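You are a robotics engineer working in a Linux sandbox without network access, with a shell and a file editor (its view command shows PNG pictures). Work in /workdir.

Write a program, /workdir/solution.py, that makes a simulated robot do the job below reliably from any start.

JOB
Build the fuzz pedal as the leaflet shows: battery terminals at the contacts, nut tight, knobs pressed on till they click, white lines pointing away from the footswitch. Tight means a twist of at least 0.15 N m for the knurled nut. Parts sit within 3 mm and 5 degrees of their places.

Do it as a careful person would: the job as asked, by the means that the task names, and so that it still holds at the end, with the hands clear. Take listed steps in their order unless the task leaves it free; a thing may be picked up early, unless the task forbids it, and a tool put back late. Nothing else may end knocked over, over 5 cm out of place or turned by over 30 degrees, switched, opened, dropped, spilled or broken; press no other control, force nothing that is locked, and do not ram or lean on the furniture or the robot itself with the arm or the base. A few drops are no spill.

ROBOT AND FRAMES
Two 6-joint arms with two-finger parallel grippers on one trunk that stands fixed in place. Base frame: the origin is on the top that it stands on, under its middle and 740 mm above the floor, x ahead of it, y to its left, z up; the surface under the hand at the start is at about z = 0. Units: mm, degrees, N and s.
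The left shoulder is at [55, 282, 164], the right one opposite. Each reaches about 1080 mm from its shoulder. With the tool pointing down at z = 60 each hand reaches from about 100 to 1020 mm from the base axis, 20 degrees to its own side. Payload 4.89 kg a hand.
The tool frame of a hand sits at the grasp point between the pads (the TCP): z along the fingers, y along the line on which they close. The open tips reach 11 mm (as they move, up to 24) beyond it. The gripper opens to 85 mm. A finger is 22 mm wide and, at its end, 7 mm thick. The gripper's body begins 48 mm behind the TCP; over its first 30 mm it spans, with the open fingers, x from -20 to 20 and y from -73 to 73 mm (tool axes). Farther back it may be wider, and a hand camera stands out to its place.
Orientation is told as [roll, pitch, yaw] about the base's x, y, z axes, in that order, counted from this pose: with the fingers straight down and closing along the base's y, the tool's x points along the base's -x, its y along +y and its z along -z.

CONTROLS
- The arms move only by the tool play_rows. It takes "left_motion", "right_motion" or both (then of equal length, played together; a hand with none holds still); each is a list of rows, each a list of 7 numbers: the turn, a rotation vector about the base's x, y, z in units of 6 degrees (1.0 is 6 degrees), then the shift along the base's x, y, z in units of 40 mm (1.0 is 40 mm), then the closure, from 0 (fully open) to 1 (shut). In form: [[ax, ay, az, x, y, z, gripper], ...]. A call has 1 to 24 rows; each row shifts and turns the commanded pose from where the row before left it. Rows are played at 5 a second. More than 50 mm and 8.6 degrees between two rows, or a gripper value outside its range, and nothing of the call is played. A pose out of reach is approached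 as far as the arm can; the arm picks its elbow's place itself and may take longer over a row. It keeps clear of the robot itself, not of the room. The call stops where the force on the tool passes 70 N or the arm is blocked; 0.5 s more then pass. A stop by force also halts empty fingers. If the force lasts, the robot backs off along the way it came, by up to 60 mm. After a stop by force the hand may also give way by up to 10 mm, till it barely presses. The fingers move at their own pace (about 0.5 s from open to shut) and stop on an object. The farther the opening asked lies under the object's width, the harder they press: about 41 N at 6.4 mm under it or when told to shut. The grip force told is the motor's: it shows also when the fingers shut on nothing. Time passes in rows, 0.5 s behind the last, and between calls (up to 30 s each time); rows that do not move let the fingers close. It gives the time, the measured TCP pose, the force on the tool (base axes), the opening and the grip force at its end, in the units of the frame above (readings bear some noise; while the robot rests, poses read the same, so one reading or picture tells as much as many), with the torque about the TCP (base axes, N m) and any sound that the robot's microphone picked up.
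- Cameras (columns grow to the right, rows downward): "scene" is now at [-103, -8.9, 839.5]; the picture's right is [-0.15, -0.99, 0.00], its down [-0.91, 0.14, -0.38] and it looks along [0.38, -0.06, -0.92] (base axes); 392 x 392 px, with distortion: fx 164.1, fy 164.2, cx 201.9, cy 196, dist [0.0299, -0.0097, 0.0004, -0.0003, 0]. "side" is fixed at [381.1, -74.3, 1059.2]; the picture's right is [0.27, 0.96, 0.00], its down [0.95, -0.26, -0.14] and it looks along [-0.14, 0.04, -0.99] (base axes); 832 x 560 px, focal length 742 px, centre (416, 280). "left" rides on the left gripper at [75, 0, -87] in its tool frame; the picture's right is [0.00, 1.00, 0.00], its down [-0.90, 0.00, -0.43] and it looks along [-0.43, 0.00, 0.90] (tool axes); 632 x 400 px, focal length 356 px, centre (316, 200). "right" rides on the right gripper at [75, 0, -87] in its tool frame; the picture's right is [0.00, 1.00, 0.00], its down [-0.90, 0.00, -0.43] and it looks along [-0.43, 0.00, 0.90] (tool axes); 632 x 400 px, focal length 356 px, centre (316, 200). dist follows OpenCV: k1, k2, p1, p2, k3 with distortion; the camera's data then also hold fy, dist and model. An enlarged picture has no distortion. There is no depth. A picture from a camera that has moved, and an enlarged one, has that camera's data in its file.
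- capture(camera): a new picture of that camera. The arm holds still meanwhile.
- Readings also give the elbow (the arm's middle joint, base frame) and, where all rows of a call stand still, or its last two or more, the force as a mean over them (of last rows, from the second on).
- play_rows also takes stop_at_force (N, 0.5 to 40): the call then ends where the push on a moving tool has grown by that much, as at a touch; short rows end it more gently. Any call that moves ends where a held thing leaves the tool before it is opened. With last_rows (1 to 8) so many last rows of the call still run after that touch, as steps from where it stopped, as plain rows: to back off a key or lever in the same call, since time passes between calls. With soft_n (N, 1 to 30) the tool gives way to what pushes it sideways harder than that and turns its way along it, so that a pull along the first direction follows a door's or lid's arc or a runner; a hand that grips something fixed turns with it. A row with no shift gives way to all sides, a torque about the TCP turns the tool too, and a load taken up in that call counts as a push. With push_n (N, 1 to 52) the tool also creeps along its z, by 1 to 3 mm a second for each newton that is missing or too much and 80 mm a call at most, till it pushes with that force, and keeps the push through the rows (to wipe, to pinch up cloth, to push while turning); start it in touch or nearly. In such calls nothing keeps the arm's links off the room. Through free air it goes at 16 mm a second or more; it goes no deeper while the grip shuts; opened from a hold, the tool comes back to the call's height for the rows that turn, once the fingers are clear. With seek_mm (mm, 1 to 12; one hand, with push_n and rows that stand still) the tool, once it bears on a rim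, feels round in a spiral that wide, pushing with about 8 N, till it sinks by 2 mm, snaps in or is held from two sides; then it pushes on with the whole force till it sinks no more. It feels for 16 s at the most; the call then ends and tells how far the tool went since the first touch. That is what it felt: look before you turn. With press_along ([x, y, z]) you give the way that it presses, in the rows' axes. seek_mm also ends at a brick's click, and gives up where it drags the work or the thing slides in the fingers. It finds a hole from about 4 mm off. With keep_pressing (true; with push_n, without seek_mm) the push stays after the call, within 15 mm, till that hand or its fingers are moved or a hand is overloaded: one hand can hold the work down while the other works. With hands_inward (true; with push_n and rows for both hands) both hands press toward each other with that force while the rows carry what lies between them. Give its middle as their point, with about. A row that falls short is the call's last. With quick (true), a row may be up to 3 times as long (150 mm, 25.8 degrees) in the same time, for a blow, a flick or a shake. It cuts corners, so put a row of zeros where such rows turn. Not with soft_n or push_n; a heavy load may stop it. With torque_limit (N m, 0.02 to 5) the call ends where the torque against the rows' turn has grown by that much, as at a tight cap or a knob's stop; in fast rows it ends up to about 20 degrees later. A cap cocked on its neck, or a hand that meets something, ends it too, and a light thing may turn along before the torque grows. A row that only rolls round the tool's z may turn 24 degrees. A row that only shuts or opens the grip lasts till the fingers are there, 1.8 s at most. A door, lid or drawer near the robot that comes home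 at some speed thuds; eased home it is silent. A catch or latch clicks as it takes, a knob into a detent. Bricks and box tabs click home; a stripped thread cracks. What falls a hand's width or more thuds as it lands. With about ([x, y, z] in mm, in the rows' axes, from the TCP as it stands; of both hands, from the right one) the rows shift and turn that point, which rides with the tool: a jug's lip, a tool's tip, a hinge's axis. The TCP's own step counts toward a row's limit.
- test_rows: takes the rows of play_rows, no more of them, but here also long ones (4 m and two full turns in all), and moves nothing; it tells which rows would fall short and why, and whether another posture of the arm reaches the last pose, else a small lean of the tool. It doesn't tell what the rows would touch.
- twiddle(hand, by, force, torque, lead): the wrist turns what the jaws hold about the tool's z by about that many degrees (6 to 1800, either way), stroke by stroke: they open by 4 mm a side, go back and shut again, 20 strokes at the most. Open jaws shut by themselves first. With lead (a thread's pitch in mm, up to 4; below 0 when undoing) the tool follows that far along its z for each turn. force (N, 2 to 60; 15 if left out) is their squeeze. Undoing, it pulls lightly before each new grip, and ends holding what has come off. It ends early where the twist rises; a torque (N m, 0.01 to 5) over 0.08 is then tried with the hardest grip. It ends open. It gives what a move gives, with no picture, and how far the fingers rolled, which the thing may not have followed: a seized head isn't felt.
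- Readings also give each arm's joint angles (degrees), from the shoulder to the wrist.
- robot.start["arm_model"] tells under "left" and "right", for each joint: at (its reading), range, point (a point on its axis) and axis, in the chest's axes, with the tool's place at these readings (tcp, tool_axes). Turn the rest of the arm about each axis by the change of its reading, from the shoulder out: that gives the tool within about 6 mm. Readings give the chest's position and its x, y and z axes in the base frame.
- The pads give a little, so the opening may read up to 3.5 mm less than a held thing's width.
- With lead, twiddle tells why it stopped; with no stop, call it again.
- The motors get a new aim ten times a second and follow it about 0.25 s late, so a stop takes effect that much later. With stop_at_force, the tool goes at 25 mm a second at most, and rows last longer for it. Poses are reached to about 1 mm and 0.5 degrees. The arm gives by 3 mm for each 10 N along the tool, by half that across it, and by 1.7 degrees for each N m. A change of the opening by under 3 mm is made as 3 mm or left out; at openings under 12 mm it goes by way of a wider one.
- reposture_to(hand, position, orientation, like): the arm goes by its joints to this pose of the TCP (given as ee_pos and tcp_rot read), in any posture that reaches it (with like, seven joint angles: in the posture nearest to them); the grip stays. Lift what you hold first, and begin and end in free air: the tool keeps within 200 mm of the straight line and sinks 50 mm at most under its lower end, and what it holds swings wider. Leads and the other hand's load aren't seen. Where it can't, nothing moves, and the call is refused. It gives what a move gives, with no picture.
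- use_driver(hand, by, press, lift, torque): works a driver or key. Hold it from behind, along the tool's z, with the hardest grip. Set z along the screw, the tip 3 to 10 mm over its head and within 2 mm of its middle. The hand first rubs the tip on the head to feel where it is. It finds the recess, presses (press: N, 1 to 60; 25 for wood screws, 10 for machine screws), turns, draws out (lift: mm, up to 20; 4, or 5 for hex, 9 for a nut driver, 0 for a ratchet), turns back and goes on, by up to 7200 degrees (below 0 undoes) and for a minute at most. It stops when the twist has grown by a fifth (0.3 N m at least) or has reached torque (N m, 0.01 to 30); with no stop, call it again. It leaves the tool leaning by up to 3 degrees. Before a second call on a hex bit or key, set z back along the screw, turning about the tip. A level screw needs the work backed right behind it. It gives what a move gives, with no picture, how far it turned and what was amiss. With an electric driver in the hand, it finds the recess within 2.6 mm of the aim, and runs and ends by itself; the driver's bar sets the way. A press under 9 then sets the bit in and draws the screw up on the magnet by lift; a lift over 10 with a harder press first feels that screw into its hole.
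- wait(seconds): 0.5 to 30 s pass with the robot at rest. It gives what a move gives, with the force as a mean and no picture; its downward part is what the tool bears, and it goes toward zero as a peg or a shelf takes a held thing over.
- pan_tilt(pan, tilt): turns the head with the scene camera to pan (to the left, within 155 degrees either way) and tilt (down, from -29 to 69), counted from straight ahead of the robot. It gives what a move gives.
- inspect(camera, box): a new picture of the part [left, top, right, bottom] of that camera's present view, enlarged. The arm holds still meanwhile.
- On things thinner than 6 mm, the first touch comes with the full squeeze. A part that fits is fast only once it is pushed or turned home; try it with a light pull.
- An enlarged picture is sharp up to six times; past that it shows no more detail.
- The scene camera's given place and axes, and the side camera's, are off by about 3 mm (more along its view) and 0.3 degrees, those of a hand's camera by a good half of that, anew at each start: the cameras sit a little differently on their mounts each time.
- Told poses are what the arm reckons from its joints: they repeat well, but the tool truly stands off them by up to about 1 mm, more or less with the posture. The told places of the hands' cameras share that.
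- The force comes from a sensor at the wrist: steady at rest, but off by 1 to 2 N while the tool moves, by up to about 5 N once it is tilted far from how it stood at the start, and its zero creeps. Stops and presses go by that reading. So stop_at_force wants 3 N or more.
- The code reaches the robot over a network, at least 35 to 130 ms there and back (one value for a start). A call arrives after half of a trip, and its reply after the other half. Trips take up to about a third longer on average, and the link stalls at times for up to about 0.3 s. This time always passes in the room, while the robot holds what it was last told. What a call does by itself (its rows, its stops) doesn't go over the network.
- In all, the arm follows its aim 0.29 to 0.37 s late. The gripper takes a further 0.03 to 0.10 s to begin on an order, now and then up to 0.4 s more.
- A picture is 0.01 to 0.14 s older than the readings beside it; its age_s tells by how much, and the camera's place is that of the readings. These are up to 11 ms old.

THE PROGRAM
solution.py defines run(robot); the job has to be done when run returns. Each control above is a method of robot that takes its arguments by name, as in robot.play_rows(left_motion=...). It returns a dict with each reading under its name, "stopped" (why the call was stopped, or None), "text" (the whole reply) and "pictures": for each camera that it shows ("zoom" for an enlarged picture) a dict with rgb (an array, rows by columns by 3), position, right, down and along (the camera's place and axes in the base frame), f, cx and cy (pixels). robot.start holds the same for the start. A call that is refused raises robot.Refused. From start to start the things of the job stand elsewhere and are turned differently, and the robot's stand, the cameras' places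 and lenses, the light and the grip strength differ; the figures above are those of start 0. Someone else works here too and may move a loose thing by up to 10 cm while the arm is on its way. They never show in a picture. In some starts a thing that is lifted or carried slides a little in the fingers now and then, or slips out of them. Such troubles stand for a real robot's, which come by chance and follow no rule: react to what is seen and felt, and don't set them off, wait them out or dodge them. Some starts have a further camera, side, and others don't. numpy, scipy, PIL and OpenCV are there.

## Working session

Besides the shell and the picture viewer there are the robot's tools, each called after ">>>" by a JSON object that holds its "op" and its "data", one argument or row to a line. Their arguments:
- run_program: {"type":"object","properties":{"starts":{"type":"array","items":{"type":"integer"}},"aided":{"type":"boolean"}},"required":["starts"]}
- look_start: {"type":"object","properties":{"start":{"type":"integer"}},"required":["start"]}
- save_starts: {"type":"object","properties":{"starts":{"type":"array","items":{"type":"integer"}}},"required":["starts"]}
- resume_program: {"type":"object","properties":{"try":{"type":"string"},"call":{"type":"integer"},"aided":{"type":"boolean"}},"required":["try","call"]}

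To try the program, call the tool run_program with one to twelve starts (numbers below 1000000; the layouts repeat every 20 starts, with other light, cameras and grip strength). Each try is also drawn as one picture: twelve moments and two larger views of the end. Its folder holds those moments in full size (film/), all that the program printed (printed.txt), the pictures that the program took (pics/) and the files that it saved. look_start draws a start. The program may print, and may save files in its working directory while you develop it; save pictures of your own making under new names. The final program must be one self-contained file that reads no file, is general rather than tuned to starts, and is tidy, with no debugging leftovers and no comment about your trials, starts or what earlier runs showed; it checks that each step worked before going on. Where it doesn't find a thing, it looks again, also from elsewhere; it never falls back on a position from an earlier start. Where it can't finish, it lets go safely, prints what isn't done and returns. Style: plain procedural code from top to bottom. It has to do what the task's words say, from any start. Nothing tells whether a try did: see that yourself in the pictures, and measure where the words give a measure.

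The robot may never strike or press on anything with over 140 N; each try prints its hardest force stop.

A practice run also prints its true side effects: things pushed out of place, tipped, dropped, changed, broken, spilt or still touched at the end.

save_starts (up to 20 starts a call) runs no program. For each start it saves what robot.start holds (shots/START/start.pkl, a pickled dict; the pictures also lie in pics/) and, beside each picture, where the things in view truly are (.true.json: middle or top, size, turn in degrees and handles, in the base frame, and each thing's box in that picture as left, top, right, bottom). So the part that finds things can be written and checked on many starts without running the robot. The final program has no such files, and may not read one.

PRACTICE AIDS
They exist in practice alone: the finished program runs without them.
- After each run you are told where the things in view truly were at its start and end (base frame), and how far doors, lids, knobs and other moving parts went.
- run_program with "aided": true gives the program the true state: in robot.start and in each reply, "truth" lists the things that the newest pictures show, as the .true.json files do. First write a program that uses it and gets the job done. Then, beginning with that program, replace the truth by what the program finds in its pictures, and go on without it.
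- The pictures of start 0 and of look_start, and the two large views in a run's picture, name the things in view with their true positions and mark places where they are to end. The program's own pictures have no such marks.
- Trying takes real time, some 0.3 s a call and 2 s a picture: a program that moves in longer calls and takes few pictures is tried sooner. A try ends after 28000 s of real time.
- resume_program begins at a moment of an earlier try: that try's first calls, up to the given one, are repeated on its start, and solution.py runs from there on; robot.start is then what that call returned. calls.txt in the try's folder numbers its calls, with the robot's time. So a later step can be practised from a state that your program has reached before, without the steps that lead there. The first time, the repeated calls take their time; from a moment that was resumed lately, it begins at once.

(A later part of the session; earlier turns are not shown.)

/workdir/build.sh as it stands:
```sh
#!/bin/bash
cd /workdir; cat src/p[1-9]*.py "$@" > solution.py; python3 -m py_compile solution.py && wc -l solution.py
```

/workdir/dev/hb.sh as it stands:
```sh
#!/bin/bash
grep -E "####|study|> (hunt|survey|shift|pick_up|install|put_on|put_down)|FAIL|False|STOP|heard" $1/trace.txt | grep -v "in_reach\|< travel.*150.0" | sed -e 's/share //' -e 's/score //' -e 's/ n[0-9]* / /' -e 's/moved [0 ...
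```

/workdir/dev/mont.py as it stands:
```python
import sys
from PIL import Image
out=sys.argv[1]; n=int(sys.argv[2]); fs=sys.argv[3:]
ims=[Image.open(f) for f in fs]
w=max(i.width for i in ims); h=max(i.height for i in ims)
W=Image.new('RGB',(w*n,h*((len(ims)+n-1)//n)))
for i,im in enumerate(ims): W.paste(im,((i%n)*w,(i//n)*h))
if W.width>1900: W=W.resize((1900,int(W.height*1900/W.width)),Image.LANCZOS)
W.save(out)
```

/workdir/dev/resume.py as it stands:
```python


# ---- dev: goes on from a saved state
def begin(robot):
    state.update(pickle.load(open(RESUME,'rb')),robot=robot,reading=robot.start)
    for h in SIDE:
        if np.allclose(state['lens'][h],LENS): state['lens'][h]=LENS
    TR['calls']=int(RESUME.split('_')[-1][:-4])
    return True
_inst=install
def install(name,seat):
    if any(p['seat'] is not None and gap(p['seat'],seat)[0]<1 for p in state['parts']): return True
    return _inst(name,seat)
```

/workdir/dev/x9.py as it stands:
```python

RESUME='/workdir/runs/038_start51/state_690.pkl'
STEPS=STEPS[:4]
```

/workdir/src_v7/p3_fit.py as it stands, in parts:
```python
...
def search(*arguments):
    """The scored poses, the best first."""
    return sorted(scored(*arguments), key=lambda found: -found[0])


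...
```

View /tmp/m.png

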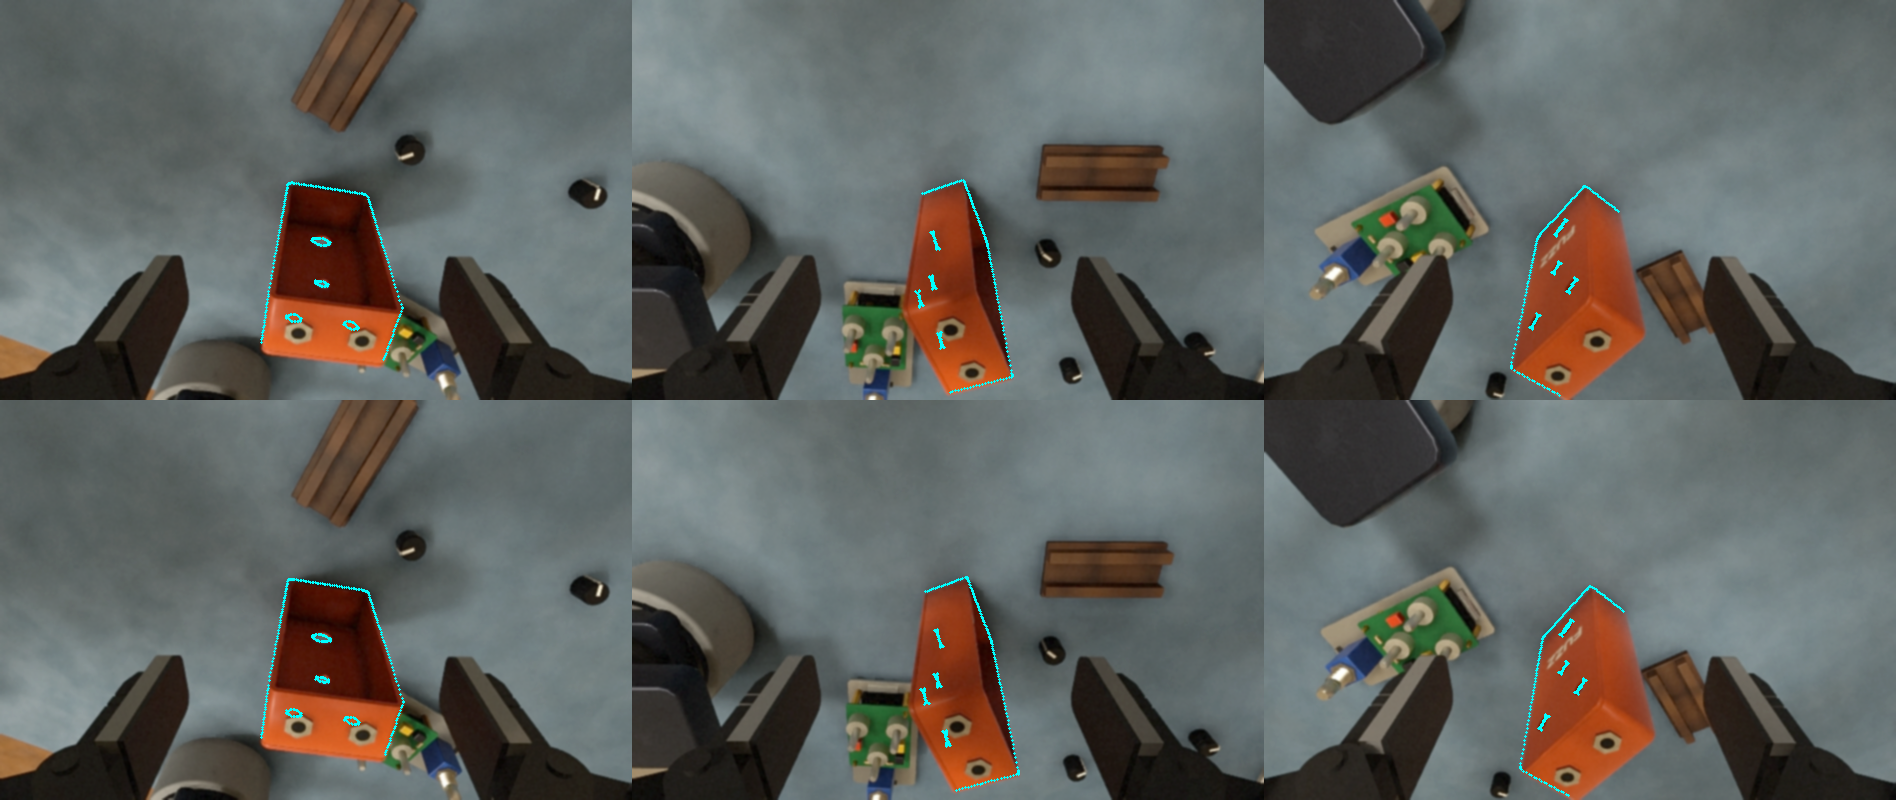

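```bash
cd /workdir && printf "\nRESUME='/workdir/runs/043_start77/state_642.pkl'\n" > dev/x9.py && ./build.sh dev/trace.py dev/resume.py dev/x9.py; sed -n 640,646p runs/043_start77/calls.txt | cut -c1-150
```

```text
1708 solution.py
640 768.9 s play_rows
641 770.9 s play_rows
642 771.0 s inspect
643 772.2 s play_rows
644 772.3 s test_rows
645 774.8 s play_rows
646 774.8 s capture
```

>>> {"op": "resume_program", "data": {
  "try": "runs/043_start77",
  "call": 642,
  "aided": true
}}

```text
start 77: the program ran to its end; ended at 1285 s after 377 calls; force stops 0; side effects: none; picture: runs/044_start77/film.png
truly, at the start (base frame, mm): pedal chassis middle [142.0, -110.0, 29.0], turned -4.0 degrees; block battery middle [105.0, 94.0, 9.0], turned -39.0 degrees; circuit board middle [428.0, 136.0, 15.0], turned -165.0 degrees; pedal shell middle [224.0, -363.0, 16.0], turned 12.0 degrees; knurled nut middle [425.0, 214.0, 5.0], turned 95.0 degrees; pointer knob middle [276.0, -18.0, 8.0], turned 51.0 degrees; pointer knob middle [312.0, -144.0, 8.0], turned -55.0 degrees; pointer knob middle [420.0, -113.0, 8.0], turned -75.0 degrees; pedal leaflet middle [586.0, -94.0, 133.0], turned -88.0 degrees; board rest middle [303.0, 45.0, 8.0], turned -90.0 degrees; pickup cover middle [378.0, 370.0, 10.0], turned -87.0 degrees; steel pole middle [293.0, 310.0, 17.0], turned -90.0 degrees; steel pole middle [293.0, 340.0, 17.0], turned -90.0 degrees; steel pole middle [253.0, 310.0, 17.0], turned -90.0 degrees; steel pole middle [293.0, 370.0, 17.0], turned -90.0 degrees; steel pole middle [253.0, 340.0, 17.0], turned -90.0 degrees
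truly, at the end (base frame, mm): pedal chassis middle [144.0, -113.0, 29.0], turned -3.0 degrees; block battery middle [145.0, -93.0, 15.0], turned -3.0 degrees; circuit board middle [145.0, -92.0, 40.0], turned -3.0 degrees; pedal shell middle [144.0, -113.0, 22.0], turned -3.0 degrees; knurled nut middle [142.0, -151.0, 43.0], turned 70.0 degrees; pointer knob middle [144.0, -105.0, 50.0], turned -2.0 degrees; pointer knob middle [131.0, -74.0, 50.0], turned -3.0 degrees; pointer knob middle [161.0, -76.0, 50.0], turned -3.0 degrees; board rest middle [303.0, 45.0, 8.0], turned -90.0 degrees; pedal leaflet middle [586.0, -94.0, 133.0], turned -88.0 degrees
The pedal is built.
nut past placed 22
calls 1019 clock 1285 cpu 52 real 449
```

```bash
cd /workdir && ./build.sh dev/trace.py dev/drop.py
```

```text
1717 solution.py
```

>>> {"op": "run_program", "data": {
  "starts": [41,44,50,53,58,59,42,47],
  "aided": true
}}

```text
start 41: the program ran to its end; ended at 1527 s after 1168 calls; force stops 0; side effects: none; picture: runs/045_start41/film.png
truly, at the start (base frame, mm): pedal chassis middle [217.0, -62.0, 29.0], turned -146.0 degrees; block battery middle [161.0, 146.0, 9.0], turned -68.0 degrees; circuit board middle [327.0, 163.0, 15.0], turned -133.0 degrees; pedal shell middle [415.0, -75.0, 16.0], turned -29.0 degrees; knurled nut middle [417.0, 37.0, 5.0], turned -118.0 degrees; pointer knob middle [196.0, -315.0, 8.0], turned -154.0 degrees; pointer knob middle [417.0, -223.0, 8.0], turned 58.0 degrees; pointer knob middle [234.0, -170.0, 8.0], turned 164.0 degrees; pedal leaflet middle [624.0, -132.0, 133.0], turned -89.0 degrees; pickup cover middle [378.0, 370.0, 10.0], turned -87.0 degrees; board rest middle [303.0, 45.0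, 8.0], turned -90.0 degrees
truly, at the end (base frame, mm): pedal chassis middle [215.0, -68.0, 29.0], turned -149.0 degrees; block battery middle [225.0, -85.0, 15.0], turned -149.0 degrees; circuit board middle [226.0, -87.0, 40.0], turned -149.0 degrees; pedal shell middle [215.0, -69.0, 22.0], turned -149.0 degrees; knurled nut middle [195.0, -36.0, 43.0], turned -37.0 degrees; pointer knob middle [222.0, -109.0, 50.0], turned -150.0 degrees; pointer knob middle [247.0, -94.0, 50.0], turned -149.0 degrees; pointer knob middle [219.0, -76.0, 50.0], turned -150.0 degrees; board rest middle [303.0, 45.0, 8.0], turned -90.0 degrees; pedal leaflet middle [624.0, -132.0, 133.0], turned -89.0 degrees
The pedal is built.
nut past placed 22
calls 1168 clock 1527 cpu 265 real 1702

start 44: the program ran to its end; ended at 689 s after 539 calls; force stops 0; side effects: none; picture: runs/045_start44/film.png
truly, at the start (base frame, mm): pedal chassis middle [187.0, -138.0, 29.0], turned 135.0 degrees; block battery middle [289.0, 192.0, 9.0], turned 141.0 degrees; circuit board middle [376.0, -139.0, 15.0], turned 3.0 degrees; pedal shell middle [375.0, -9.0, 16.0], turned 151.0 degrees; knurled nut middle [366.0, 251.0, 5.0], turned -110.0 degrees; pointer knob middle [290.0, -207.0, 8.0], turned -133.0 degrees; pointer knob middle [403.0, -332.0, 8.0], turned -94.0 degrees; pointer knob middle [334.0, -218.0, 8.0], turned -35.0 degrees; pedal leaflet middle [635.0, -14.0, 133.0], turned -90.0 degrees; board rest middle [303.0, 95.0, 8.0], turned -90.0 degrees
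truly, at the end (base frame, mm): pedal chassis middle [187.0, -138.0, 29.0], turned 135.0 degrees; block battery middle [172.0, -152.0, 15.0], turned 135.0 degrees; circuit board middle [288.0, -118.0, 15.0], turned 67.0 degrees; pedal shell middle [375.0, -9.0, 16.0], turned 151.0 degrees; knurled nut middle [366.0, 251.0, 5.0], turned -110.0 degrees; pointer knob middle [290.0, -207.0, 8.0], turned -133.0 degrees; pointer knob middle [403.0, -332.0, 8.0], turned -94.0 degrees; pointer knob middle [334.0, -218.0, 8.0], turned -35.0 degrees; board rest middle [303.0, 95.0, 8.0], turned -90.0 degrees; pedal leaflet middle [635.0, -14.0, 133.0], turned -90.0 degrees
Not done: board, shell, nut, knob, knob, knob.
None
calls 539 clock 689 cpu 202 real 871

start 50: the program ran to its end; ended at 1707 s after 1290 calls; force stops 1, the hardest at 70 N; side effects: none; picture: runs/045_start50/film.png
truly, at the start (base frame, mm): pedal chassis middle [232.0, -97.0, 29.0], turned -32.0 degrees; block battery middle [342.0, 112.0, 9.0], turned 143.0 degrees; circuit board middle [293.0, 143.0, 15.0], turned -166.0 degrees; pedal shell middle [69.0, -206.0, 16.0], turned 55.0 degrees; knurled nut middle [463.0, 78.0, 5.0], turned -19.0 degrees; pointer knob middle [382.0, -356.0, 8.0], turned -40.0 degrees; pointer knob middle [331.0, -293.0, 8.0], turned 50.0 degrees; pointer knob middle [379.0, -129.0, 8.0], turned 54.0 degrees; pedal leaflet middle [583.0, -195.0, 133.0], turned -91.0 degrees; pickup cover middle [378.0, 370.0, 10.0], turned -87.0 degrees; steel pole middle [293.0, 310.0, 17.0], turned -90.0 degrees; board rest middle [303.0, 45.0, 8.0], turned -90.0 degrees; steel pole middle [293.0, 340.0, 17.0], turned -90.0 degrees; steel pole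 middle [293.0, 370.0, 17.0], turned -90.0 degrees; steel pole middle [253.0, 310.0, 17.0], turned -90.0 degrees; pickup leaflet middle [626.0, 560.0, 133.0], turned -90.0 degrees
truly, at the end (base frame, mm): pedal chassis middle [237.0, -100.0, 29.0], turned -33.0 degrees; block battery middle [248.0, -83.0, 15.0], turned -33.0 degrees; circuit board middle [248.0, -82.0, 40.0], turned -33.0 degrees; pedal shell middle [237.0, -100.0, 22.0], turned -33.0 degrees; knurled nut middle [216.0, -132.0, 43.0], turned -143.0 degrees; pointer knob middle [382.0, -356.0, 8.0], turned -40.0 degrees; pointer knob middle [331.0, -293.0, 8.0], turned 50.0 degrees; pointer knob middle [351.0, -77.0, 8.0], turned -17.0 degrees; board rest middle [303.0, 45.0, 8.0], turned -90.0 degrees; pedal leaflet middle [583.0, -195.0, 133.0], turned -91.0 degrees
Not done: knob, knob, knob.
nut past placed 87
calls 1290 clock 1707 cpu 297 real 1864

start 53: the program ran to its end; ended at 2641 s after 1882 calls; force stops 0; side effects: none; picture: runs/045_start53/film.png
truly, at the start (base frame, mm): pedal chassis middle [228.0, 43.0, 29.0], turned 64.0 degrees; block battery middle [117.0, 175.0, 9.0], turned -124.0 degrees; circuit board middle [294.0, 326.0, 15.0], turned -178.0 degrees; pedal shell middle [119.0, -103.0, 16.0], turned -71.0 degrees; knurled nut middle [271.0, 220.0, 5.0], turned -8.0 degrees; pointer knob middle [226.0, -124.0, 8.0], turned 126.0 degrees; pointer knob middle [183.0, -177.0, 8.0], turned -87.0 degrees; pointer knob middle [130.0, -224.0, 8.0], turned 59.0 degrees; pedal leaflet middle [533.0, 27.0, 133.0], turned -91.0 degrees; pickup cover middle [278.0, 470.0, 10.0], turned -87.0 degrees; steel pole middle [193.0, 410.0, 17.0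], turned -90.0 degrees; pickup leaflet middle [527.0, 660.0, 133.0], turned -90.0 degrees; steel pole middle [193.0, 440.0, 17.0], turned -90.0 degrees; steel pole middle [193.0, 470.0, 17.0], turned -90.0 degrees; steel pole middle [193.0, 500.0, 17.0], turned -90.0 degrees; steel pole middle [153.0, 410.0, 17.0], turned -90.0 degrees
truly, at the end (base frame, mm): pedal chassis middle [233.0, 47.0, 29.0], turned 72.0 degrees; block battery middle [214.0, 54.0, 15.0], turned 72.0 degrees; circuit board middle [214.0, 54.0, 40.0], turned 72.0 degrees; pedal shell middle [234.0, 48.0, 22.0], turned 72.0 degrees; knurled nut middle [270.0, 36.0, 43.0], turned 58.0 degrees; pointer knob middle [226.0, 50.0, 50.0], turned 72.0 degrees; pointer knob middle [193.0, 45.0, 50.0], turned 72.0 degrees; pointer knob middle [202.0, 73.0, 50.0], turned 72.0 degrees; pedal leaflet middle [533.0, 27.0, 133.0], turned -91.0 degrees; board rest middle [200.0, 140.0, 8.0], turned -74.0 degrees
The pedal is built.
nut past placed 20
calls 1882 clock 2641 cpu 506 real 2676

start 58: the program ran to its end; ended at 502 s after 328 calls; force stops 0; side effects: none; picture: runs/045_start58/film.png
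truly, at the start (base frame, mm): pedal chassis middle [333.0, 55.0, 29.0], turned 72.0 degrees; block battery middle [295.0, 225.0, 9.0], turned 148.0 degrees; circuit board middle [364.0, -97.0, 15.0], turned 175.0 degrees; pedal shell middle [136.0, 77.0, 16.0], turned -118.0 degrees; knurled nut middle [403.0, 260.0, 5.0], turned -45.0 degrees; pointer knob middle [269.0, -145.0, 8.0], turned 17.0 degrees; pointer knob middle [269.0, -50.0, 8.0], turned 62.0 degrees; pointer knob middle [414.0, -36.0, 8.0], turned 98.0 degrees; pedal leaflet middle [614.0, 111.0, 133.0], turned -87.0 degrees; board rest middle [303.0, 145.0, 8.0], turned -90.0 degrees; pickup cover middle [378.0, 470.0, 10.0], turned -87.0 degrees; steel pole middle [293.0, 410.0, 17.0], turned -90.0 degrees; steel pole middle [293.0, 440.0, 17.0], turned -90.0 degrees; steel pole middle [253.0, 410.0, 17.0], turned -90.0 degrees; steel pole middle [293.0, 470.0, 17.0], turned -90.0 degrees; steel pole middle [253.0, 440.0, 17.0], turned -90.0 degrees
truly, at the end (base frame, mm): pedal chassis middle [324.0, 53.0, 29.0], turned 73.0 degrees; block battery middle [309.0, 53.0, 24.0], turned 163.0 degrees; circuit board middle [364.0, -97.0, 15.0], turned 175.0 degrees; pedal shell middle [136.0, 77.0, 16.0], turned -118.0 degrees; knurled nut middle [403.0, 260.0, 5.0], turned -45.0 degrees; pointer knob middle [269.0, -145.0, 8.0], turned 17.0 degrees; pointer knob middle [269.0, -50.0, 8.0], turned 62.0 degrees; pointer knob middle [414.0, -36.0, 8.0], turned 98.0 degrees; board rest middle [303.0, 145.0, 8.0], turned -90.0 degrees; pedal leaflet middle [614.0, 111.0, 133.0], turned -87.0 degrees
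Not done: battery, board, shell, nut, knob, knob, knob.
None
calls 328 clock 502 cpu 128 real 608

start 59: the program ran to its end; ended at 2070 s after 1456 calls; force stops 1, the hardest at 70 N; side effects: board rest was pushed out of place; picture: runs/045_start59/film.png
truly, at the start (base frame, mm): pedal chassis middle [176.0, 137.0, 29.0], turned 72.0 degrees; block battery middle [216.0, -7.0, 9.0], turned 97.0 degrees; circuit board middle [264.0, -151.0, 15.0], turned -88.0 degrees; pedal shell middle [244.0, -403.0, 16.0], turned -160.0 degrees; knurled nut middle [339.0, 84.0, 5.0], turned 107.0 degrees; pointer knob middle [134.0, -172.0, 8.0], turned -24.0 degrees; pointer knob middle [329.0, -210.0, 8.0], turned -83.0 degrees; pointer knob middle [308.0, -58.0, 8.0], turned 94.0 degrees; pedal leaflet middle [508.0, -152.0, 133.0], turned -87.0 degrees; pickup leaflet middle [577.0, 560.0, 133.0], turned -90.0 degrees; pickup cover middle [328.0, 370.0, 10.0], turned -87.0 degrees
truly, at the end (base frame, mm): pedal chassis middle [123.0, 65.0, 29.0], turned 51.0 degrees; block battery middle [108.0, 78.0, 15.0], turned 50.0 degrees; circuit board middle [107.0, 78.0, 40.0], turned 51.0 degrees; pedal shell middle [123.0, 64.0, 22.0], turned 51.0 degrees; knurled nut middle [153.0, 41.0, 43.0], turned -9.0 degrees; pointer knob middle [103.0, 101.0, 50.0], turned 51.0 degrees; pointer knob middle [84.0, 77.0, 50.0], turned 51.0 degrees; pointer knob middle [117.0, 70.0, 50.0], turned 51.0 degrees; pedal leaflet middle [508.0, -152.0, 133.0], turned -87.0 degrees; board rest middle [297.0, 87.0, 8.0], turned -90.0 degrees
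The pedal is built.
nut past placed 10
calls 1456 clock 2070 cpu 415 real 2251

start 42: the program ran to its end; ended at 1395 s after 1092 calls; force stops 0; side effects: none; picture: runs/045_start42/film.png
truly, at the start (base frame, mm): pedal chassis middle [449.0, 113.0, 29.0], turned -160.0 degrees; block battery middle [333.0, 178.0, 9.0], turned -79.0 degrees; circuit board middle [220.0, -89.0, 22.0], turned 131.0 degrees; pedal shell middle [362.0, -332.0, 16.0], turned -169.0 degrees; knurled nut middle [357.0, 55.0, 5.0], turned 7.0 degrees; pointer knob middle [223.0, -352.0, 8.0], turned -62.0 degrees; pointer knob middle [248.0, -223.0, 8.0], turned 22.0 degrees; pointer knob middle [301.0, -185.0, 8.0], turned -15.0 degrees; pedal leaflet middle [631.0, -75.0, 133.0], turned -89.0 degrees; pickup cover middle [378.0, 370.0, 10.0], turned -87.0 degrees; steel pole middle [293.0, 310.0, 17.0], turned -90.0 degrees; steel pole middle [293.0, 340.0, 17.0], turned -90.0 degrees; steel pole middle [293.0, 370.0, 17.0], turned -90.0 degrees; steel pole middle [253.0, 310.0, 17.0], turned -90.0 degrees; steel pole middle [253.0, 340.0, 17.0], turned -90.0 degrees; pickup leaflet middle [626.0, 560.0, 133.0], turned -90.0 degrees
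truly, at the end (base frame, mm): pedal chassis middle [447.0, 114.0, 29.0], turned -163.0 degrees; block battery middle [452.0, 95.0, 15.0], turned -163.0 degrees; circuit board middle [453.0, 94.0, 40.0], turned -164.0 degrees; pedal shell middle [446.0, 114.0, 22.0], turned -164.0 degrees; knurled nut middle [436.0, 151.0, 43.0], turned 148.0 degrees; pointer knob middle [223.0, -352.0, 8.0], turned -62.0 degrees; pointer knob middle [248.0, -223.0, 8.0], turned 22.0 degrees; pointer knob middle [454.0, 84.0, 47.0], turned 146.0 degrees; board rest middle [262.0, -28.0, 8.0], turned -54.0 degrees; pedal leaflet middle [631.0, -75.0, 133.0], turned -89.0 degrees
Not done: knob, knob, knob.
nut past placed 123
calls 1092 clock 1395 cpu 252 real 1577

start 47: the program ran to its end; ended at 1666 s after 1221 calls; force stops 1, the hardest at 85 N; side effects: none; picture: runs/045_start47/film.png
truly, at the start (base frame, mm): pedal chassis middle [393.0, -126.0, 29.0], turned -78.0 degrees; block battery middle [201.0, 165.0, 9.0], turned -49.0 degrees; circuit board middle [421.0, 210.0, 15.0], turned 64.0 degrees; pedal shell middle [242.0, -63.0, 16.0], turned 100.0 degrees; knurled nut middle [340.0, -23.0, 5.0], turned 92.0 degrees; pointer knob middle [151.0, -294.0, 8.0], turned -23.0 degrees; pointer knob middle [266.0, -223.0, 8.0], turned -3.0 degrees; pointer knob middle [373.0, -254.0, 8.0], turned 132.0 degrees; pedal leaflet middle [596.0, -15.0, 133.0], turned -94.0 degrees; board rest middle [303.0, 45.0, 8.0], turned -90.0 degrees; pickup cover middle [378.0, 370.0, 10.0], turned -87.0 degrees; steel pole middle [293.0, 310.0, 17.0], turned -90.0 degrees; steel pole middle [293.0, 340.0, 17.0], turned -90.0 degrees
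truly, at the end (base frame, mm): pedal chassis middle [394.0, -128.0, 29.0], turned -80.0 degrees; block battery middle [414.0, -124.0, 15.0], turned -80.0 degrees; circuit board middle [414.0, -125.0, 40.0], turned -80.0 degrees; pedal shell middle [394.0, -129.0, 22.0], turned -80.0 degrees; knurled nut middle [356.0, -135.0, 43.0], turned -118.0 degrees; pointer knob middle [434.0, -136.0, 50.0], turned -80.0 degrees; pointer knob middle [402.0, -127.0, 50.0], turned -80.0 degrees; pointer knob middle [428.0, -107.0, 50.0], turned -79.0 degrees; board rest middle [300.0, 52.0, 8.0], turned -85.0 degrees; pedal leaflet middle [596.0, -15.0, 133.0], turned -94.0 degrees
The pedal is built.
nut past placed 131
calls 1221 clock 1666 cpu 281 real 1853
```

```bash
cd /workdir && for s in 44 58; do echo == $s; dev/hb.sh runs/045_start$s | tail -32 | cut -c1-170; done
```

```text
== 44
235 study battery [165. -12. 18.] 0.72 (172.1 6.2 13.2|137.8 t90.0) v073 v076 cpu 21 err [-0.3 0.4 0.2] 2.8 tt90
235 > shift_part battery 135.20044933210193 t=267
235 > pick_up right battery (11.7 1.3 15.1|0.0 t52.0) 50.99000000000001 70.99000000000001 t=267
243 exam battery 0.58 0.20 (175.0 5.9 13.2|132.5 t90.0) FAIL v078 err [ 2. -0.4 0.2] -2.5 tt90
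244 < pick_up = False
244 > hunt battery [6] t=298
277 study battery [168. -12. 24.] 0.70 (171.8 6.2 13.2|137.8 t90.0) v085 v088 cpu 21 err [-0.6 0.4 0.2] 2.8 tt90
277 > shift_part battery 135.20044933210193 t=338
277 > pick_up right battery (11.7 1.3 15.1|180.0 t52.0) 50.99000000000001 70.99000000000001 t=338
289 > put_down right (270.0 0.0 4.5|137.8 t20.0) t=378
292 . r 12 stop=4 (265.1 2.9 23.7|-41.8 t32.0) F [0.2, -0.5, 0.9] Tz 0.05 w 51.2 25.7 STOP row 12 (right hand): the force on the tool c
294 > hunt battery [6] t=386
333 study battery [261. -15. 12.] 0.74 (273.9 -3.6 -0.0|136.9 t0.0) v098 v103 cpu 12 err [ 0.1 0.5 -0.3] -0.1 tt0
337 > pick_up left battery (0.0 1.8 27.1|90.0 t0.0) 26.5 46.5 t=446
348 > put_on left (0.0 19.0 5.6|0.0 t0.0) t=459
358 . l 12 stop=4 (171.0 -153.5 40.9|-135.2 t0.3) F [-0.7, 1.2, -1.0] Tz 0.01 w 26.4 25.9 STOP row 6 (left hand): the force on the tool
369 > install board (0.0 21.0 24.6|0.0 t0.0) t=478
369 > pick_up left board (0.0 17.0 35.5|-90.0 t0.0) 36 56 t=478
380 > put_on left (0.0 21.0 24.6|0.0 t0.0) t=491
382 #### dropped board row 12 of 19
383 < travel left (202.2 -120.2 135.0|44.8 t0.5) = False
383 < see_pedal left (157.1 -163.4 60.4|44.8 t0.5) = False
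383 < put_on = False
385 > hunt board [6] t=498
423 study board [ 291. -123. 6.] 0.53 (287.3 -118.0 1.0|63.9 t0.2) v122 v127 cpu 39 err [-0.7 -0.1 0.6] -3.1 tt0
423 #### missing board [([288.0, -118.0, 15.0], 67.0, 0)]
423 > survey left t=535
474 > hunt board [14] t=600
536 study board [ 291. -123. 6.] 0.50 (287.4 -118.1 0.9|63.5 t0.2) v164 v169 cpu 42 err [-0.7 -0.1 0.5] -3.5 tt0
536 #### missing board [([288.0, -118.0, 15.0], 67.0, 0)]
536 < install = False
538 < travel left (330.0 -40.0 340.0|0.0 t0.0) = False
== 58
237 > pick_up right battery (11.7 1.3 15.1|180.0 t52.0) 50.990000000000066 56.990000000000066 t=360
245 . r 11 stop=6 (308.0 67.2 43.1|97.3 t44.9) F [1.5, 0.7, 1.1] Tz -0.09 w 57.2 0.1 STOP row 11 (right hand): the force on the tool ch
247 < pick_up = False
247 > shift_part battery 71.99096910302809 t=376
251 > pick_up left battery (12.0 1.3 13.0|0.0 t65.0) 50.99000000000001 56.99000000000001 t=385
258 . l 11 stop=6 (306.4 64.0 45.0|-82.1 t32.5) F [1.4, 1.9, 1.7] Tz -0.05 w 56.8 0.1 STOP row 10 (left hand): the force on the tool ch
260 < pick_up = False
260 > shift_part battery 71.99096910302809 t=398
260 > pick_up left battery (12.0 1.3 13.0|0.0 t65.0) 50.99000000000001 56.99000000000001 t=398
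267 . l 11 stop=6 (304.9 64.2 44.5|-82.1 t32.6) F [0.4, 1.6, 1.4] Tz -0.05 w 57.2 0.0 STOP row 10 (left hand): the force on the tool ch
269 < pick_up = False
269 > shift_part battery 71.99096910302809 t=408
269 > pick_up left battery (12.0 1.3 13.0|-180.0 t65.0) 50.99000000000001 56.99000000000001 t=408
277 . l 10 stop=6 (303.2 64.0 44.9|99.6 t32.7) F [1.2, 1.6, 1.7] Tz -0.01 w 57.2 0.1 STOP row 9 (left hand): the force on the tool chan
279 < pick_up = False
279 > shift_part battery 71.99096910302809 t=424
283 > pick_up right battery (16.8 1.3 15.1|-0.0 t52.0) 50.99000000000001 70.99000000000001 t=432
291 . r 10 stop=6 (302.0 66.7 46.4|-80.5 t45.0) F [0.5, 0.7, 0.2] Tz -0.14 w 71.2 0.1 STOP row 10 (right hand): the force on the tool c
293 < pick_up = False
293 > shift_part battery 71.99096910302809 t=448
293 > pick_up right battery (16.8 1.3 15.1|180.0 t52.0) 50.99000000000001 70.99000000000001 t=448
301 . r 10 stop=6 (301.8 64.8 46.3|98.1 t44.9) F [0.2, 0.9, 1.2] Tz -0.1 w 71.2 0.1 STOP row 10 (right hand): the force on the tool cha
303 < pick_up = False
303 > shift_part battery 71.99096910302809 t=464
307 > pick_up left battery (17.1 1.3 13.0|180.0 t65.0) 50.99000000000001 70.99000000000001 t=472
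315 . l 11 stop=6 (301.6 61.8 47.7|100.1 t32.9) F [0.0, 1.6, 1.5] Tz -0.05 w 71.2 0.4 STOP row 11 (left hand): the force on the tool ch
317 < pick_up = False
317 > shift_part battery 71.99096910302809 t=488
317 > pick_up left battery (17.1 1.3 13.0|-180.0 t65.0) 50.99000000000001 70.99000000000001 t=488
324 . l 11 stop=6 (302.2 61.7 47.9|100.1 t32.5) F [0.5, 1.4, 2.3] Tz -0.06 w 71.2 0.2 STOP row 11 (left hand): the force on the tool ch
326 < pick_up = False
326 < install = False
```

```bash
cd /workdir && for s in 50 42; do echo == $s; dev/hb.sh runs/045_start$s | tail -28 | cut -c1-170; done
```

```text
== 50
1078 > pick_up left knob (-19.5 0.0 17.1|-180.0 t52.0) 16.737031002486674 36.737031002486674 t=1439
1089 > put_down left (210.0 90.0 2.9|151.0 t20.0) t=1460
1092 . l 12 stop=4 (221.6 83.6 26.3|-29.1 t31.8) F [1.3, 0.0, 1.9] Tz 0.0 w 16.8 27.7 STOP row 11 (left hand): the force on the tool ch
1094 > hunt knob [6] t=1468
1128 study knob [216. 90. 12.] 0.88 (215.9 88.1 16.7|-92.1 t180.0) v293 v297 cpu 8 err [-0.1 0.1 0.5] 120.9 tt180
1128 > shift_part knob -32.694900618285914 t=1497
1128 > pick_up left knob (-8.7 0.0 -11.1|-0.0 t38.0) 16.737031002486674 36.737031002486674 t=1497
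1139 > put_down left (390.0 -60.0 11.1|-30.2 t80.0) t=1521
1142 . l 12 stop=4 (381.4 -55.3 25.3|-30.3 t42.3) F [-0.8, -0.5, 1.4] Tz 0.08 w 16.8 27.8 STOP row 9 (left hand): the force on the tool
1144 > hunt knob [6] t=1530
1178 study knob [393. -66. 12.] 0.79 (384.6 -62.2 8.4|-27.6 t90.0) v307 v311 cpu 8 err [-0.1 -0.1 -0.6] -88.6 tt90
1178 > shift_part knob -32.694900618285914 t=1559
1178 > pick_up left knob (-20.2 0.0 14.3|0.0 t65.0) 16.737031002486688 36.73703100248669 t=1559
1189 > put_down left (392.0 -66.1 2.9|-27.6 t20.0) t=1580
1192 . l 12 stop=4 (380.1 -58.4 25.3|-26.1 t45.0) F [-1.4, -0.5, 1.5] Tz 0.09 w 16.8 27.7 STOP row 10 (left hand): the force on the too
1194 > hunt knob [6] t=1588
1228 study knob [390. -63. 12.] 0.91 (387.9 -63.1 0.0|-21.8 t0.0) v321 v325 cpu 8 err [-0.1 -0.1 0.3] 0.2 tt0
1228 > pick_up left knob (0.0 0.0 30.2|-75.0 t0.0) 17 37 t=1616
1240 > put_on left (0.0 8.0 41.3|0.0 t0.0) t=1641
1242 #### dropped knob row 3 of 7
1243 < travel left (229.3 -124.5 135.0|-107.9 t0.1) = False
1243 < see_pedal left (241.1 -93.9 71.5|-107.9 t0.1) = False
1243 < put_on = False
1245 > hunt knob [6] t=1646
1283 study knob [354. -75. 12.] 0.84 (351.3 -76.9 0.3|14.9 t0.0) v335 v340 cpu 9 err [0.3 0.1 0.6] 31.9 tt0
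1283 > pick_up left knob (0.0 0.0 30.2|0.0 t0.0) 17 37 t=1686
1288 < pick_up = False
1288 < install = False
== 42
1017 > pick_up right knob (-19.5 -0.0 17.1|0.0 t52.0) 16.73703100248673 22.73703100248673 t=1291
1025 . r 11 stop=6 (464.4 98.7 78.2|55.2 t37.4) F [1.7, 1.2, 1.3] Tz 0.0 w 22.8 0.7 STOP row 9 (right hand): the force on the tool chan
1027 < pick_up = False
1027 > shift_part knob -163.2736241844835 t=1306
1027 > pick_up right knob (-19.5 0.0 17.1|0.0 t52.0) 16.737031002486674 22.737031002486674 t=1306
1034 . r 11 stop=6 (464.2 98.8 78.6|54.7 t37.6) F [2.0, 1.2, 1.4] Tz -0.02 w 22.8 0.1 STOP row 9 (right hand): the force on the tool ch
1036 < pick_up = False
1036 > shift_part knob -163.2736241844835 t=1315
1036 > pick_up right knob (-19.5 -0.0 17.1|0.0 t52.0) 16.737031002486674 22.737031002486674 t=1315
1043 . r 10 stop=6 (464.3 98.6 78.1|54.7 t37.6) F [2.1, 1.7, 0.9] Tz 0.01 w 22.8 0.5 STOP row 9 (right hand): the force on the tool cha
1045 < pick_up = False
1045 > shift_part knob -163.2736241844835 t=1324
1049 > pick_up left knob (-20.2 0.0 14.3|180.0 t65.0) 16.73703100248673 22.73703100248673 t=1334
1056 . l 11 stop=6 (460.6 93.1 79.8|-123.9 t24.4) F [-0.2, 0.6, 1.1] Tz -0.01 w 22.8 0.1 STOP row 9 (left hand): the force on the tool 
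1058 < pick_up = False
1058 > shift_part knob -163.2736241844835 t=1347
1058 > pick_up left knob (-19.5 -0.0 17.1|0.0 t52.0) 16.737031002486674 22.737031002486674 t=1347
1066 . l 11 stop=6 (464.5 98.6 78.8|54.2 t37.5) F [-0.1, 1.3, 0.8] Tz 0.02 w 23.1 0.5 STOP row 9 (left hand): the force on the tool cha
1068 < pick_up = False
1068 > shift_part knob -163.2736241844835 t=1361
1068 > pick_up left knob (-19.5 -0.0 17.1|-0.0 t52.0) 16.737031002486674 22.737031002486674 t=1361
1075 . l 10 stop=6 (465.0 99.7 79.4|54.6 t37.5) F [-0.8, 0.5, 0.3] Tz 0.0 w 22.8 0.0 STOP row 7 (left hand): the force on the tool chan
1077 < pick_up = False
1077 > shift_part knob -163.2736241844835 t=1370
1080 > pick_up right knob (-20.2 0.0 14.3|-0.0 t65.0) 16.73703100248673 22.73703100248673 t=1376
1088 . r 10 stop=6 (460.0 94.5 79.2|55.8 t24.4) F [1.8, 1.4, 1.2] Tz 0.03 w 22.4 0.0 STOP row 9 (right hand): the force on the tool cha
1090 < pick_up = False
1090 < install = False
```

```bash
cd /workdir && dev/hb.sh runs/045_start58 | head -22 | cut -c1-170; dev/hb.sh runs/045_start42 | grep -A12 'dropped knob' | tail -24 | cut -c1-170; grep -h "study" runs/04[0-5]*/trace.txt runs/03*/trace.txt | python3 -c "
import sys,re,numpy as np
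from collections import defaultdict
d=defaultdict(list)
for l in sys.stdin:
    m=re.search(r'study (\w+) \[.*?\] (\S+) .* err \[(.*)\]',l)
    if m: d[m[1],np.linalg.norm(np.array(m[3].split(),float))<4].append(float(m[2]))
for k in sorted(d): v=sorted(d[k]); print(k,len(v),v[:8] if k[1] else v[-8:])
"
```

```text
10 > survey left t=11
37 > install battery (0.0 19.0 5.6|0.0 t0.0) t=25
41 > pick_up left battery (0.0 1.8 27.1|-90.0 t0.0) 26.5 46.5 t=28
52 > put_on left (0.0 19.0 5.6|0.0 t0.0) t=41
54 #### dropped battery row 9 of 12
55 < travel left (343.1 9.3 135.0|-18.8 t0.2) = False
55 < see_pedal left (313.0 61.2 32.7|-18.8 t0.2) = False
55 < put_on = False
57 > hunt battery [6] t=48
92 study battery [123. 81. 30.] 0.16 (123.8 83.2 57.6|-136.9 t166.2) v027 v031 cpu 14 err [-196.7 31.4 25.4] 61.1 tt96
107 study battery [336. 84. 12.] 0.27 (317.5 59.2 21.5|-25.7 t152.1) v032 v036 cpu 14 err [ -4.1 7.8 -10.2] 172.3 tt96
123 study battery [321. 30. 84.] 0.27 (313.1 39.9 44.4|-164.1 t138.2) v037 v041 cpu 24 err [-0.6 -9.3 14.5] 33.9 tt96
129 study battery [516. 84. 6.] 0.31 (541.4 79.2 37.9|62.3 t148.6) v042 v043 cpu 6 err [219.9 22.2 6.4] -99.7 tt96
135 study battery [519. 36. 6.] 0.24 (534.4 67.1 35.8|-158.3 t89.3) v044 v045 cpu 6 err [225. 10.9 11.3] 39.7 tt96
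141 study battery [522. -18. 6.] 0.31 (541.7 -21.4 26.6|142.0 t105.9) v046 v047 cpu 6 err [225.6 -83.4 -0.5] -20.0 tt96
156 study battery [299. 66. 22.] 0.38 (304.4 42.4 23.8|92.4 t95.7) v048 v052 cpu 18 err [-16.6 -3.3 -1.3] -69.6 tt96
172 study battery [328. 57. 22.] 0.60 (318.5 45.5 26.1|-89.8 t96.0) v053 v057 cpu 16 err [0.1 0.3 1.4] 108.2 tt96
172 > shift_part battery 71.99096910302809 t=251
172 > pick_up left battery (12.0 1.3 13.0|0.0 t65.0) 50.99000000000001 56.99000000000001 t=251
180 . l 11 stop=6 (312.8 64.8 45.0|-82.8 t32.7) F [0.3, 0.9, 1.3] Tz -0.02 w 57.2 0.1 STOP row 10 (left hand): the force on the tool ch
182 < pick_up = False
182 > shift_part battery 71.99096910302809 t=284
834 study knob [423. -63. 12.] 0.89 (421.7 -61.0 0.0|-124.6 t0.0) v214 v218 cpu 8 err [0.7 0. 0.3] 3.4 tt0
834 > pick_up right knob (0.0 0.0 30.2|-150.0 t0.0) 17 37 t=1055
845 > put_on right (0.0 8.0 41.3|0.0 t0.0) t=1076
847 #### dropped knob row 6 of 8
848 < travel right (463.5 133.3 135.0|47.8 t0.1) = False
848 < see_pedal right (448.6 106.9 71.9|47.8 t0.1) = False
848 < put_on = False
850 > hunt knob [6] t=1082
884 study knob [450. 57. 54.] 0.89 (451.9 60.7 39.2|-148.7 t0.3) v228 v232 cpu 11 err [-0.1 -0.2 0.5] 0.3 tt0
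884 > pick_up right knob (0.0 0.0 30.2|-75.0 t0.0) 17 29 t=1107
895 > put_on right (0.0 8.0 41.3|0.0 t0.0) t=1130
897 #### dropped knob row 2 of 4
898 < travel right (433.6 136.1 135.0|121.7 t0.2) = False
898 < see_pedal right (449.0 107.3 72.3|121.7 t0.2) = False
898 < put_on = False
900 > hunt knob [6] t=1136
934 study knob [456. 84. 48.] 0.81 (456.8 82.9 39.1|12.6 t19.9) v242 v246 cpu 11 err [ 0.5 -0.5 -0.1] -133.4 tt90
938 > pick_up left knob (0.0 0.0 30.2|15.0 t0.0) 17 23 t=1184
942 exam knob 0.41 0.39 (450.3 75.2 39.1|149.0 t19.9) FAIL v247 err [-6. -8.2 -0.1] 3.0 tt90
942 < pick_up = False
942 > hunt knob [6] t=1189
976 study knob [453. 84. 54.] 0.79 (449.6 78.0 48.4|57.2 t89.6) v254 v258 cpu 12 err [ 0.1 -0.1 1.5] -88.8 tt90
976 > shift_part knob -163.2736241844835 t=1218
976 > pick_up left knob (-19.5 0.0 17.1|180.0 t52.0) 16.737031002486617 22.737031002486617 t=1218
('battery', np.False_) 63 [0.29, 0.31, 0.31, 0.35, 0.37, 0.37, 0.38, 0.38]
('battery', np.True_) 59 [0.31, 0.49, 0.59, 0.59, 0.59, 0.6, 0.62, 0.64]
('board', np.True_) 20 [0.5, 0.53, 0.62, 0.64, 0.65, 0.65, 0.66, 0.67]
('knob', np.False_) 22 [0.24, 0.26, 0.28, 0.31, 0.42, 0.43, 0.44, 0.55]
('knob', np.True_) 64 [0.59, 0.62, 0.64, 0.68, 0.79, 0.79, 0.79, 0.81]
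('nut', np.False_) 3 [0.0, 0.17, 0.25]
('nut', np.True_) 31 [0.75, 0.86, 0.89, 0.89, 0.9, 0.9, 0.91, 0.91]
('shell', np.False_) 5 [0.03, 0.08, 0.11, 0.12, 0.42]
('shell', np.True_) 45 [0.32, 0.37, 0.48, 0.51, 0.52, 0.53, 0.55, 0.56]
```

```bash
cd /workdir && python3 dev/mont.py /tmp/m.png 3 runs/045_start58/v05[3-5].jpg runs/045_start42/v25[4-6].jpg runs/045_start44/v12[2-4].jpg; grep -h "study" runs/04[0-5]*/trace.txt runs/03*/trace.txt | grep -E "shell \[[^]]*\] 0.[345]" | cut -c1-150
```

```text
585   study shell [282. 201.   6.] 0.48 (262.8 196.3 -0.0|-101.9 t0.0) v165 v169 cpu 12 err [-0.2 -0.7  0.5] -1.9 tt180
709   study shell [282. 195.  12.] 0.51 (262.6 196.8 -0.0|79.4 t0.0) v211 v215 cpu 12 err [-0.4 -0.2  0.5] 179.4 tt180
925   study shell [222. -63.  24.] 0.55 (209.9 -60.0 0.0|71.5 t0.0) v270 v275 cpu 8 err [0.9 0.  0.5] 0.5 tt180
1183   study shell [198. -57.  24.] 0.42 (208.9 -59.2 -3.7|-107.0 t4.2) v344 v347 cpu 10 err [-2.3 -0.1 -3.3] -179.0 tt180
1287   study shell [198. -54.  24.] 0.56 (209.4 -59.3 0.0|72.1 t0.0) v381 v384 cpu 9 err [-0.6 -0.3  0.5] 0.1 tt180
680   study shell [195.   6.  72.] 0.58 (221.3 10.9 60.0|-69.0 t90.0) v007 v012 cpu 19 err [-0.1 -0.   0. ] 0.0 tt90
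868   study shell [363.  84.  48.] 0.53 (354.5 71.1 60.0|-165.5 t90.0) v249 v254 cpu 14 err [0.4 0.1 0. ] -0.5 tt90
680   study shell [192. 192.   6.] 0.52 (206.5 162.9 60.0|-150.1 t90.0) v198 v203 cpu 7 err [ 0.3 -0.8  0. ] -0.1 tt90
359   study shell [117.  -9.  36.] 0.32 (109.4 -0.3 2.6|149.3 t14.7) v103 v108 cpu 4 err [ 0.1 -0.1  2.5] 179.3 tt180
448   study shell [333.  15.  18.] 0.37 (322.6 21.8 16.3|-101.0 t34.4) v123 v127 cpu 6 err [ 1.1  1.6 -1.1] 179.0 tt40
```

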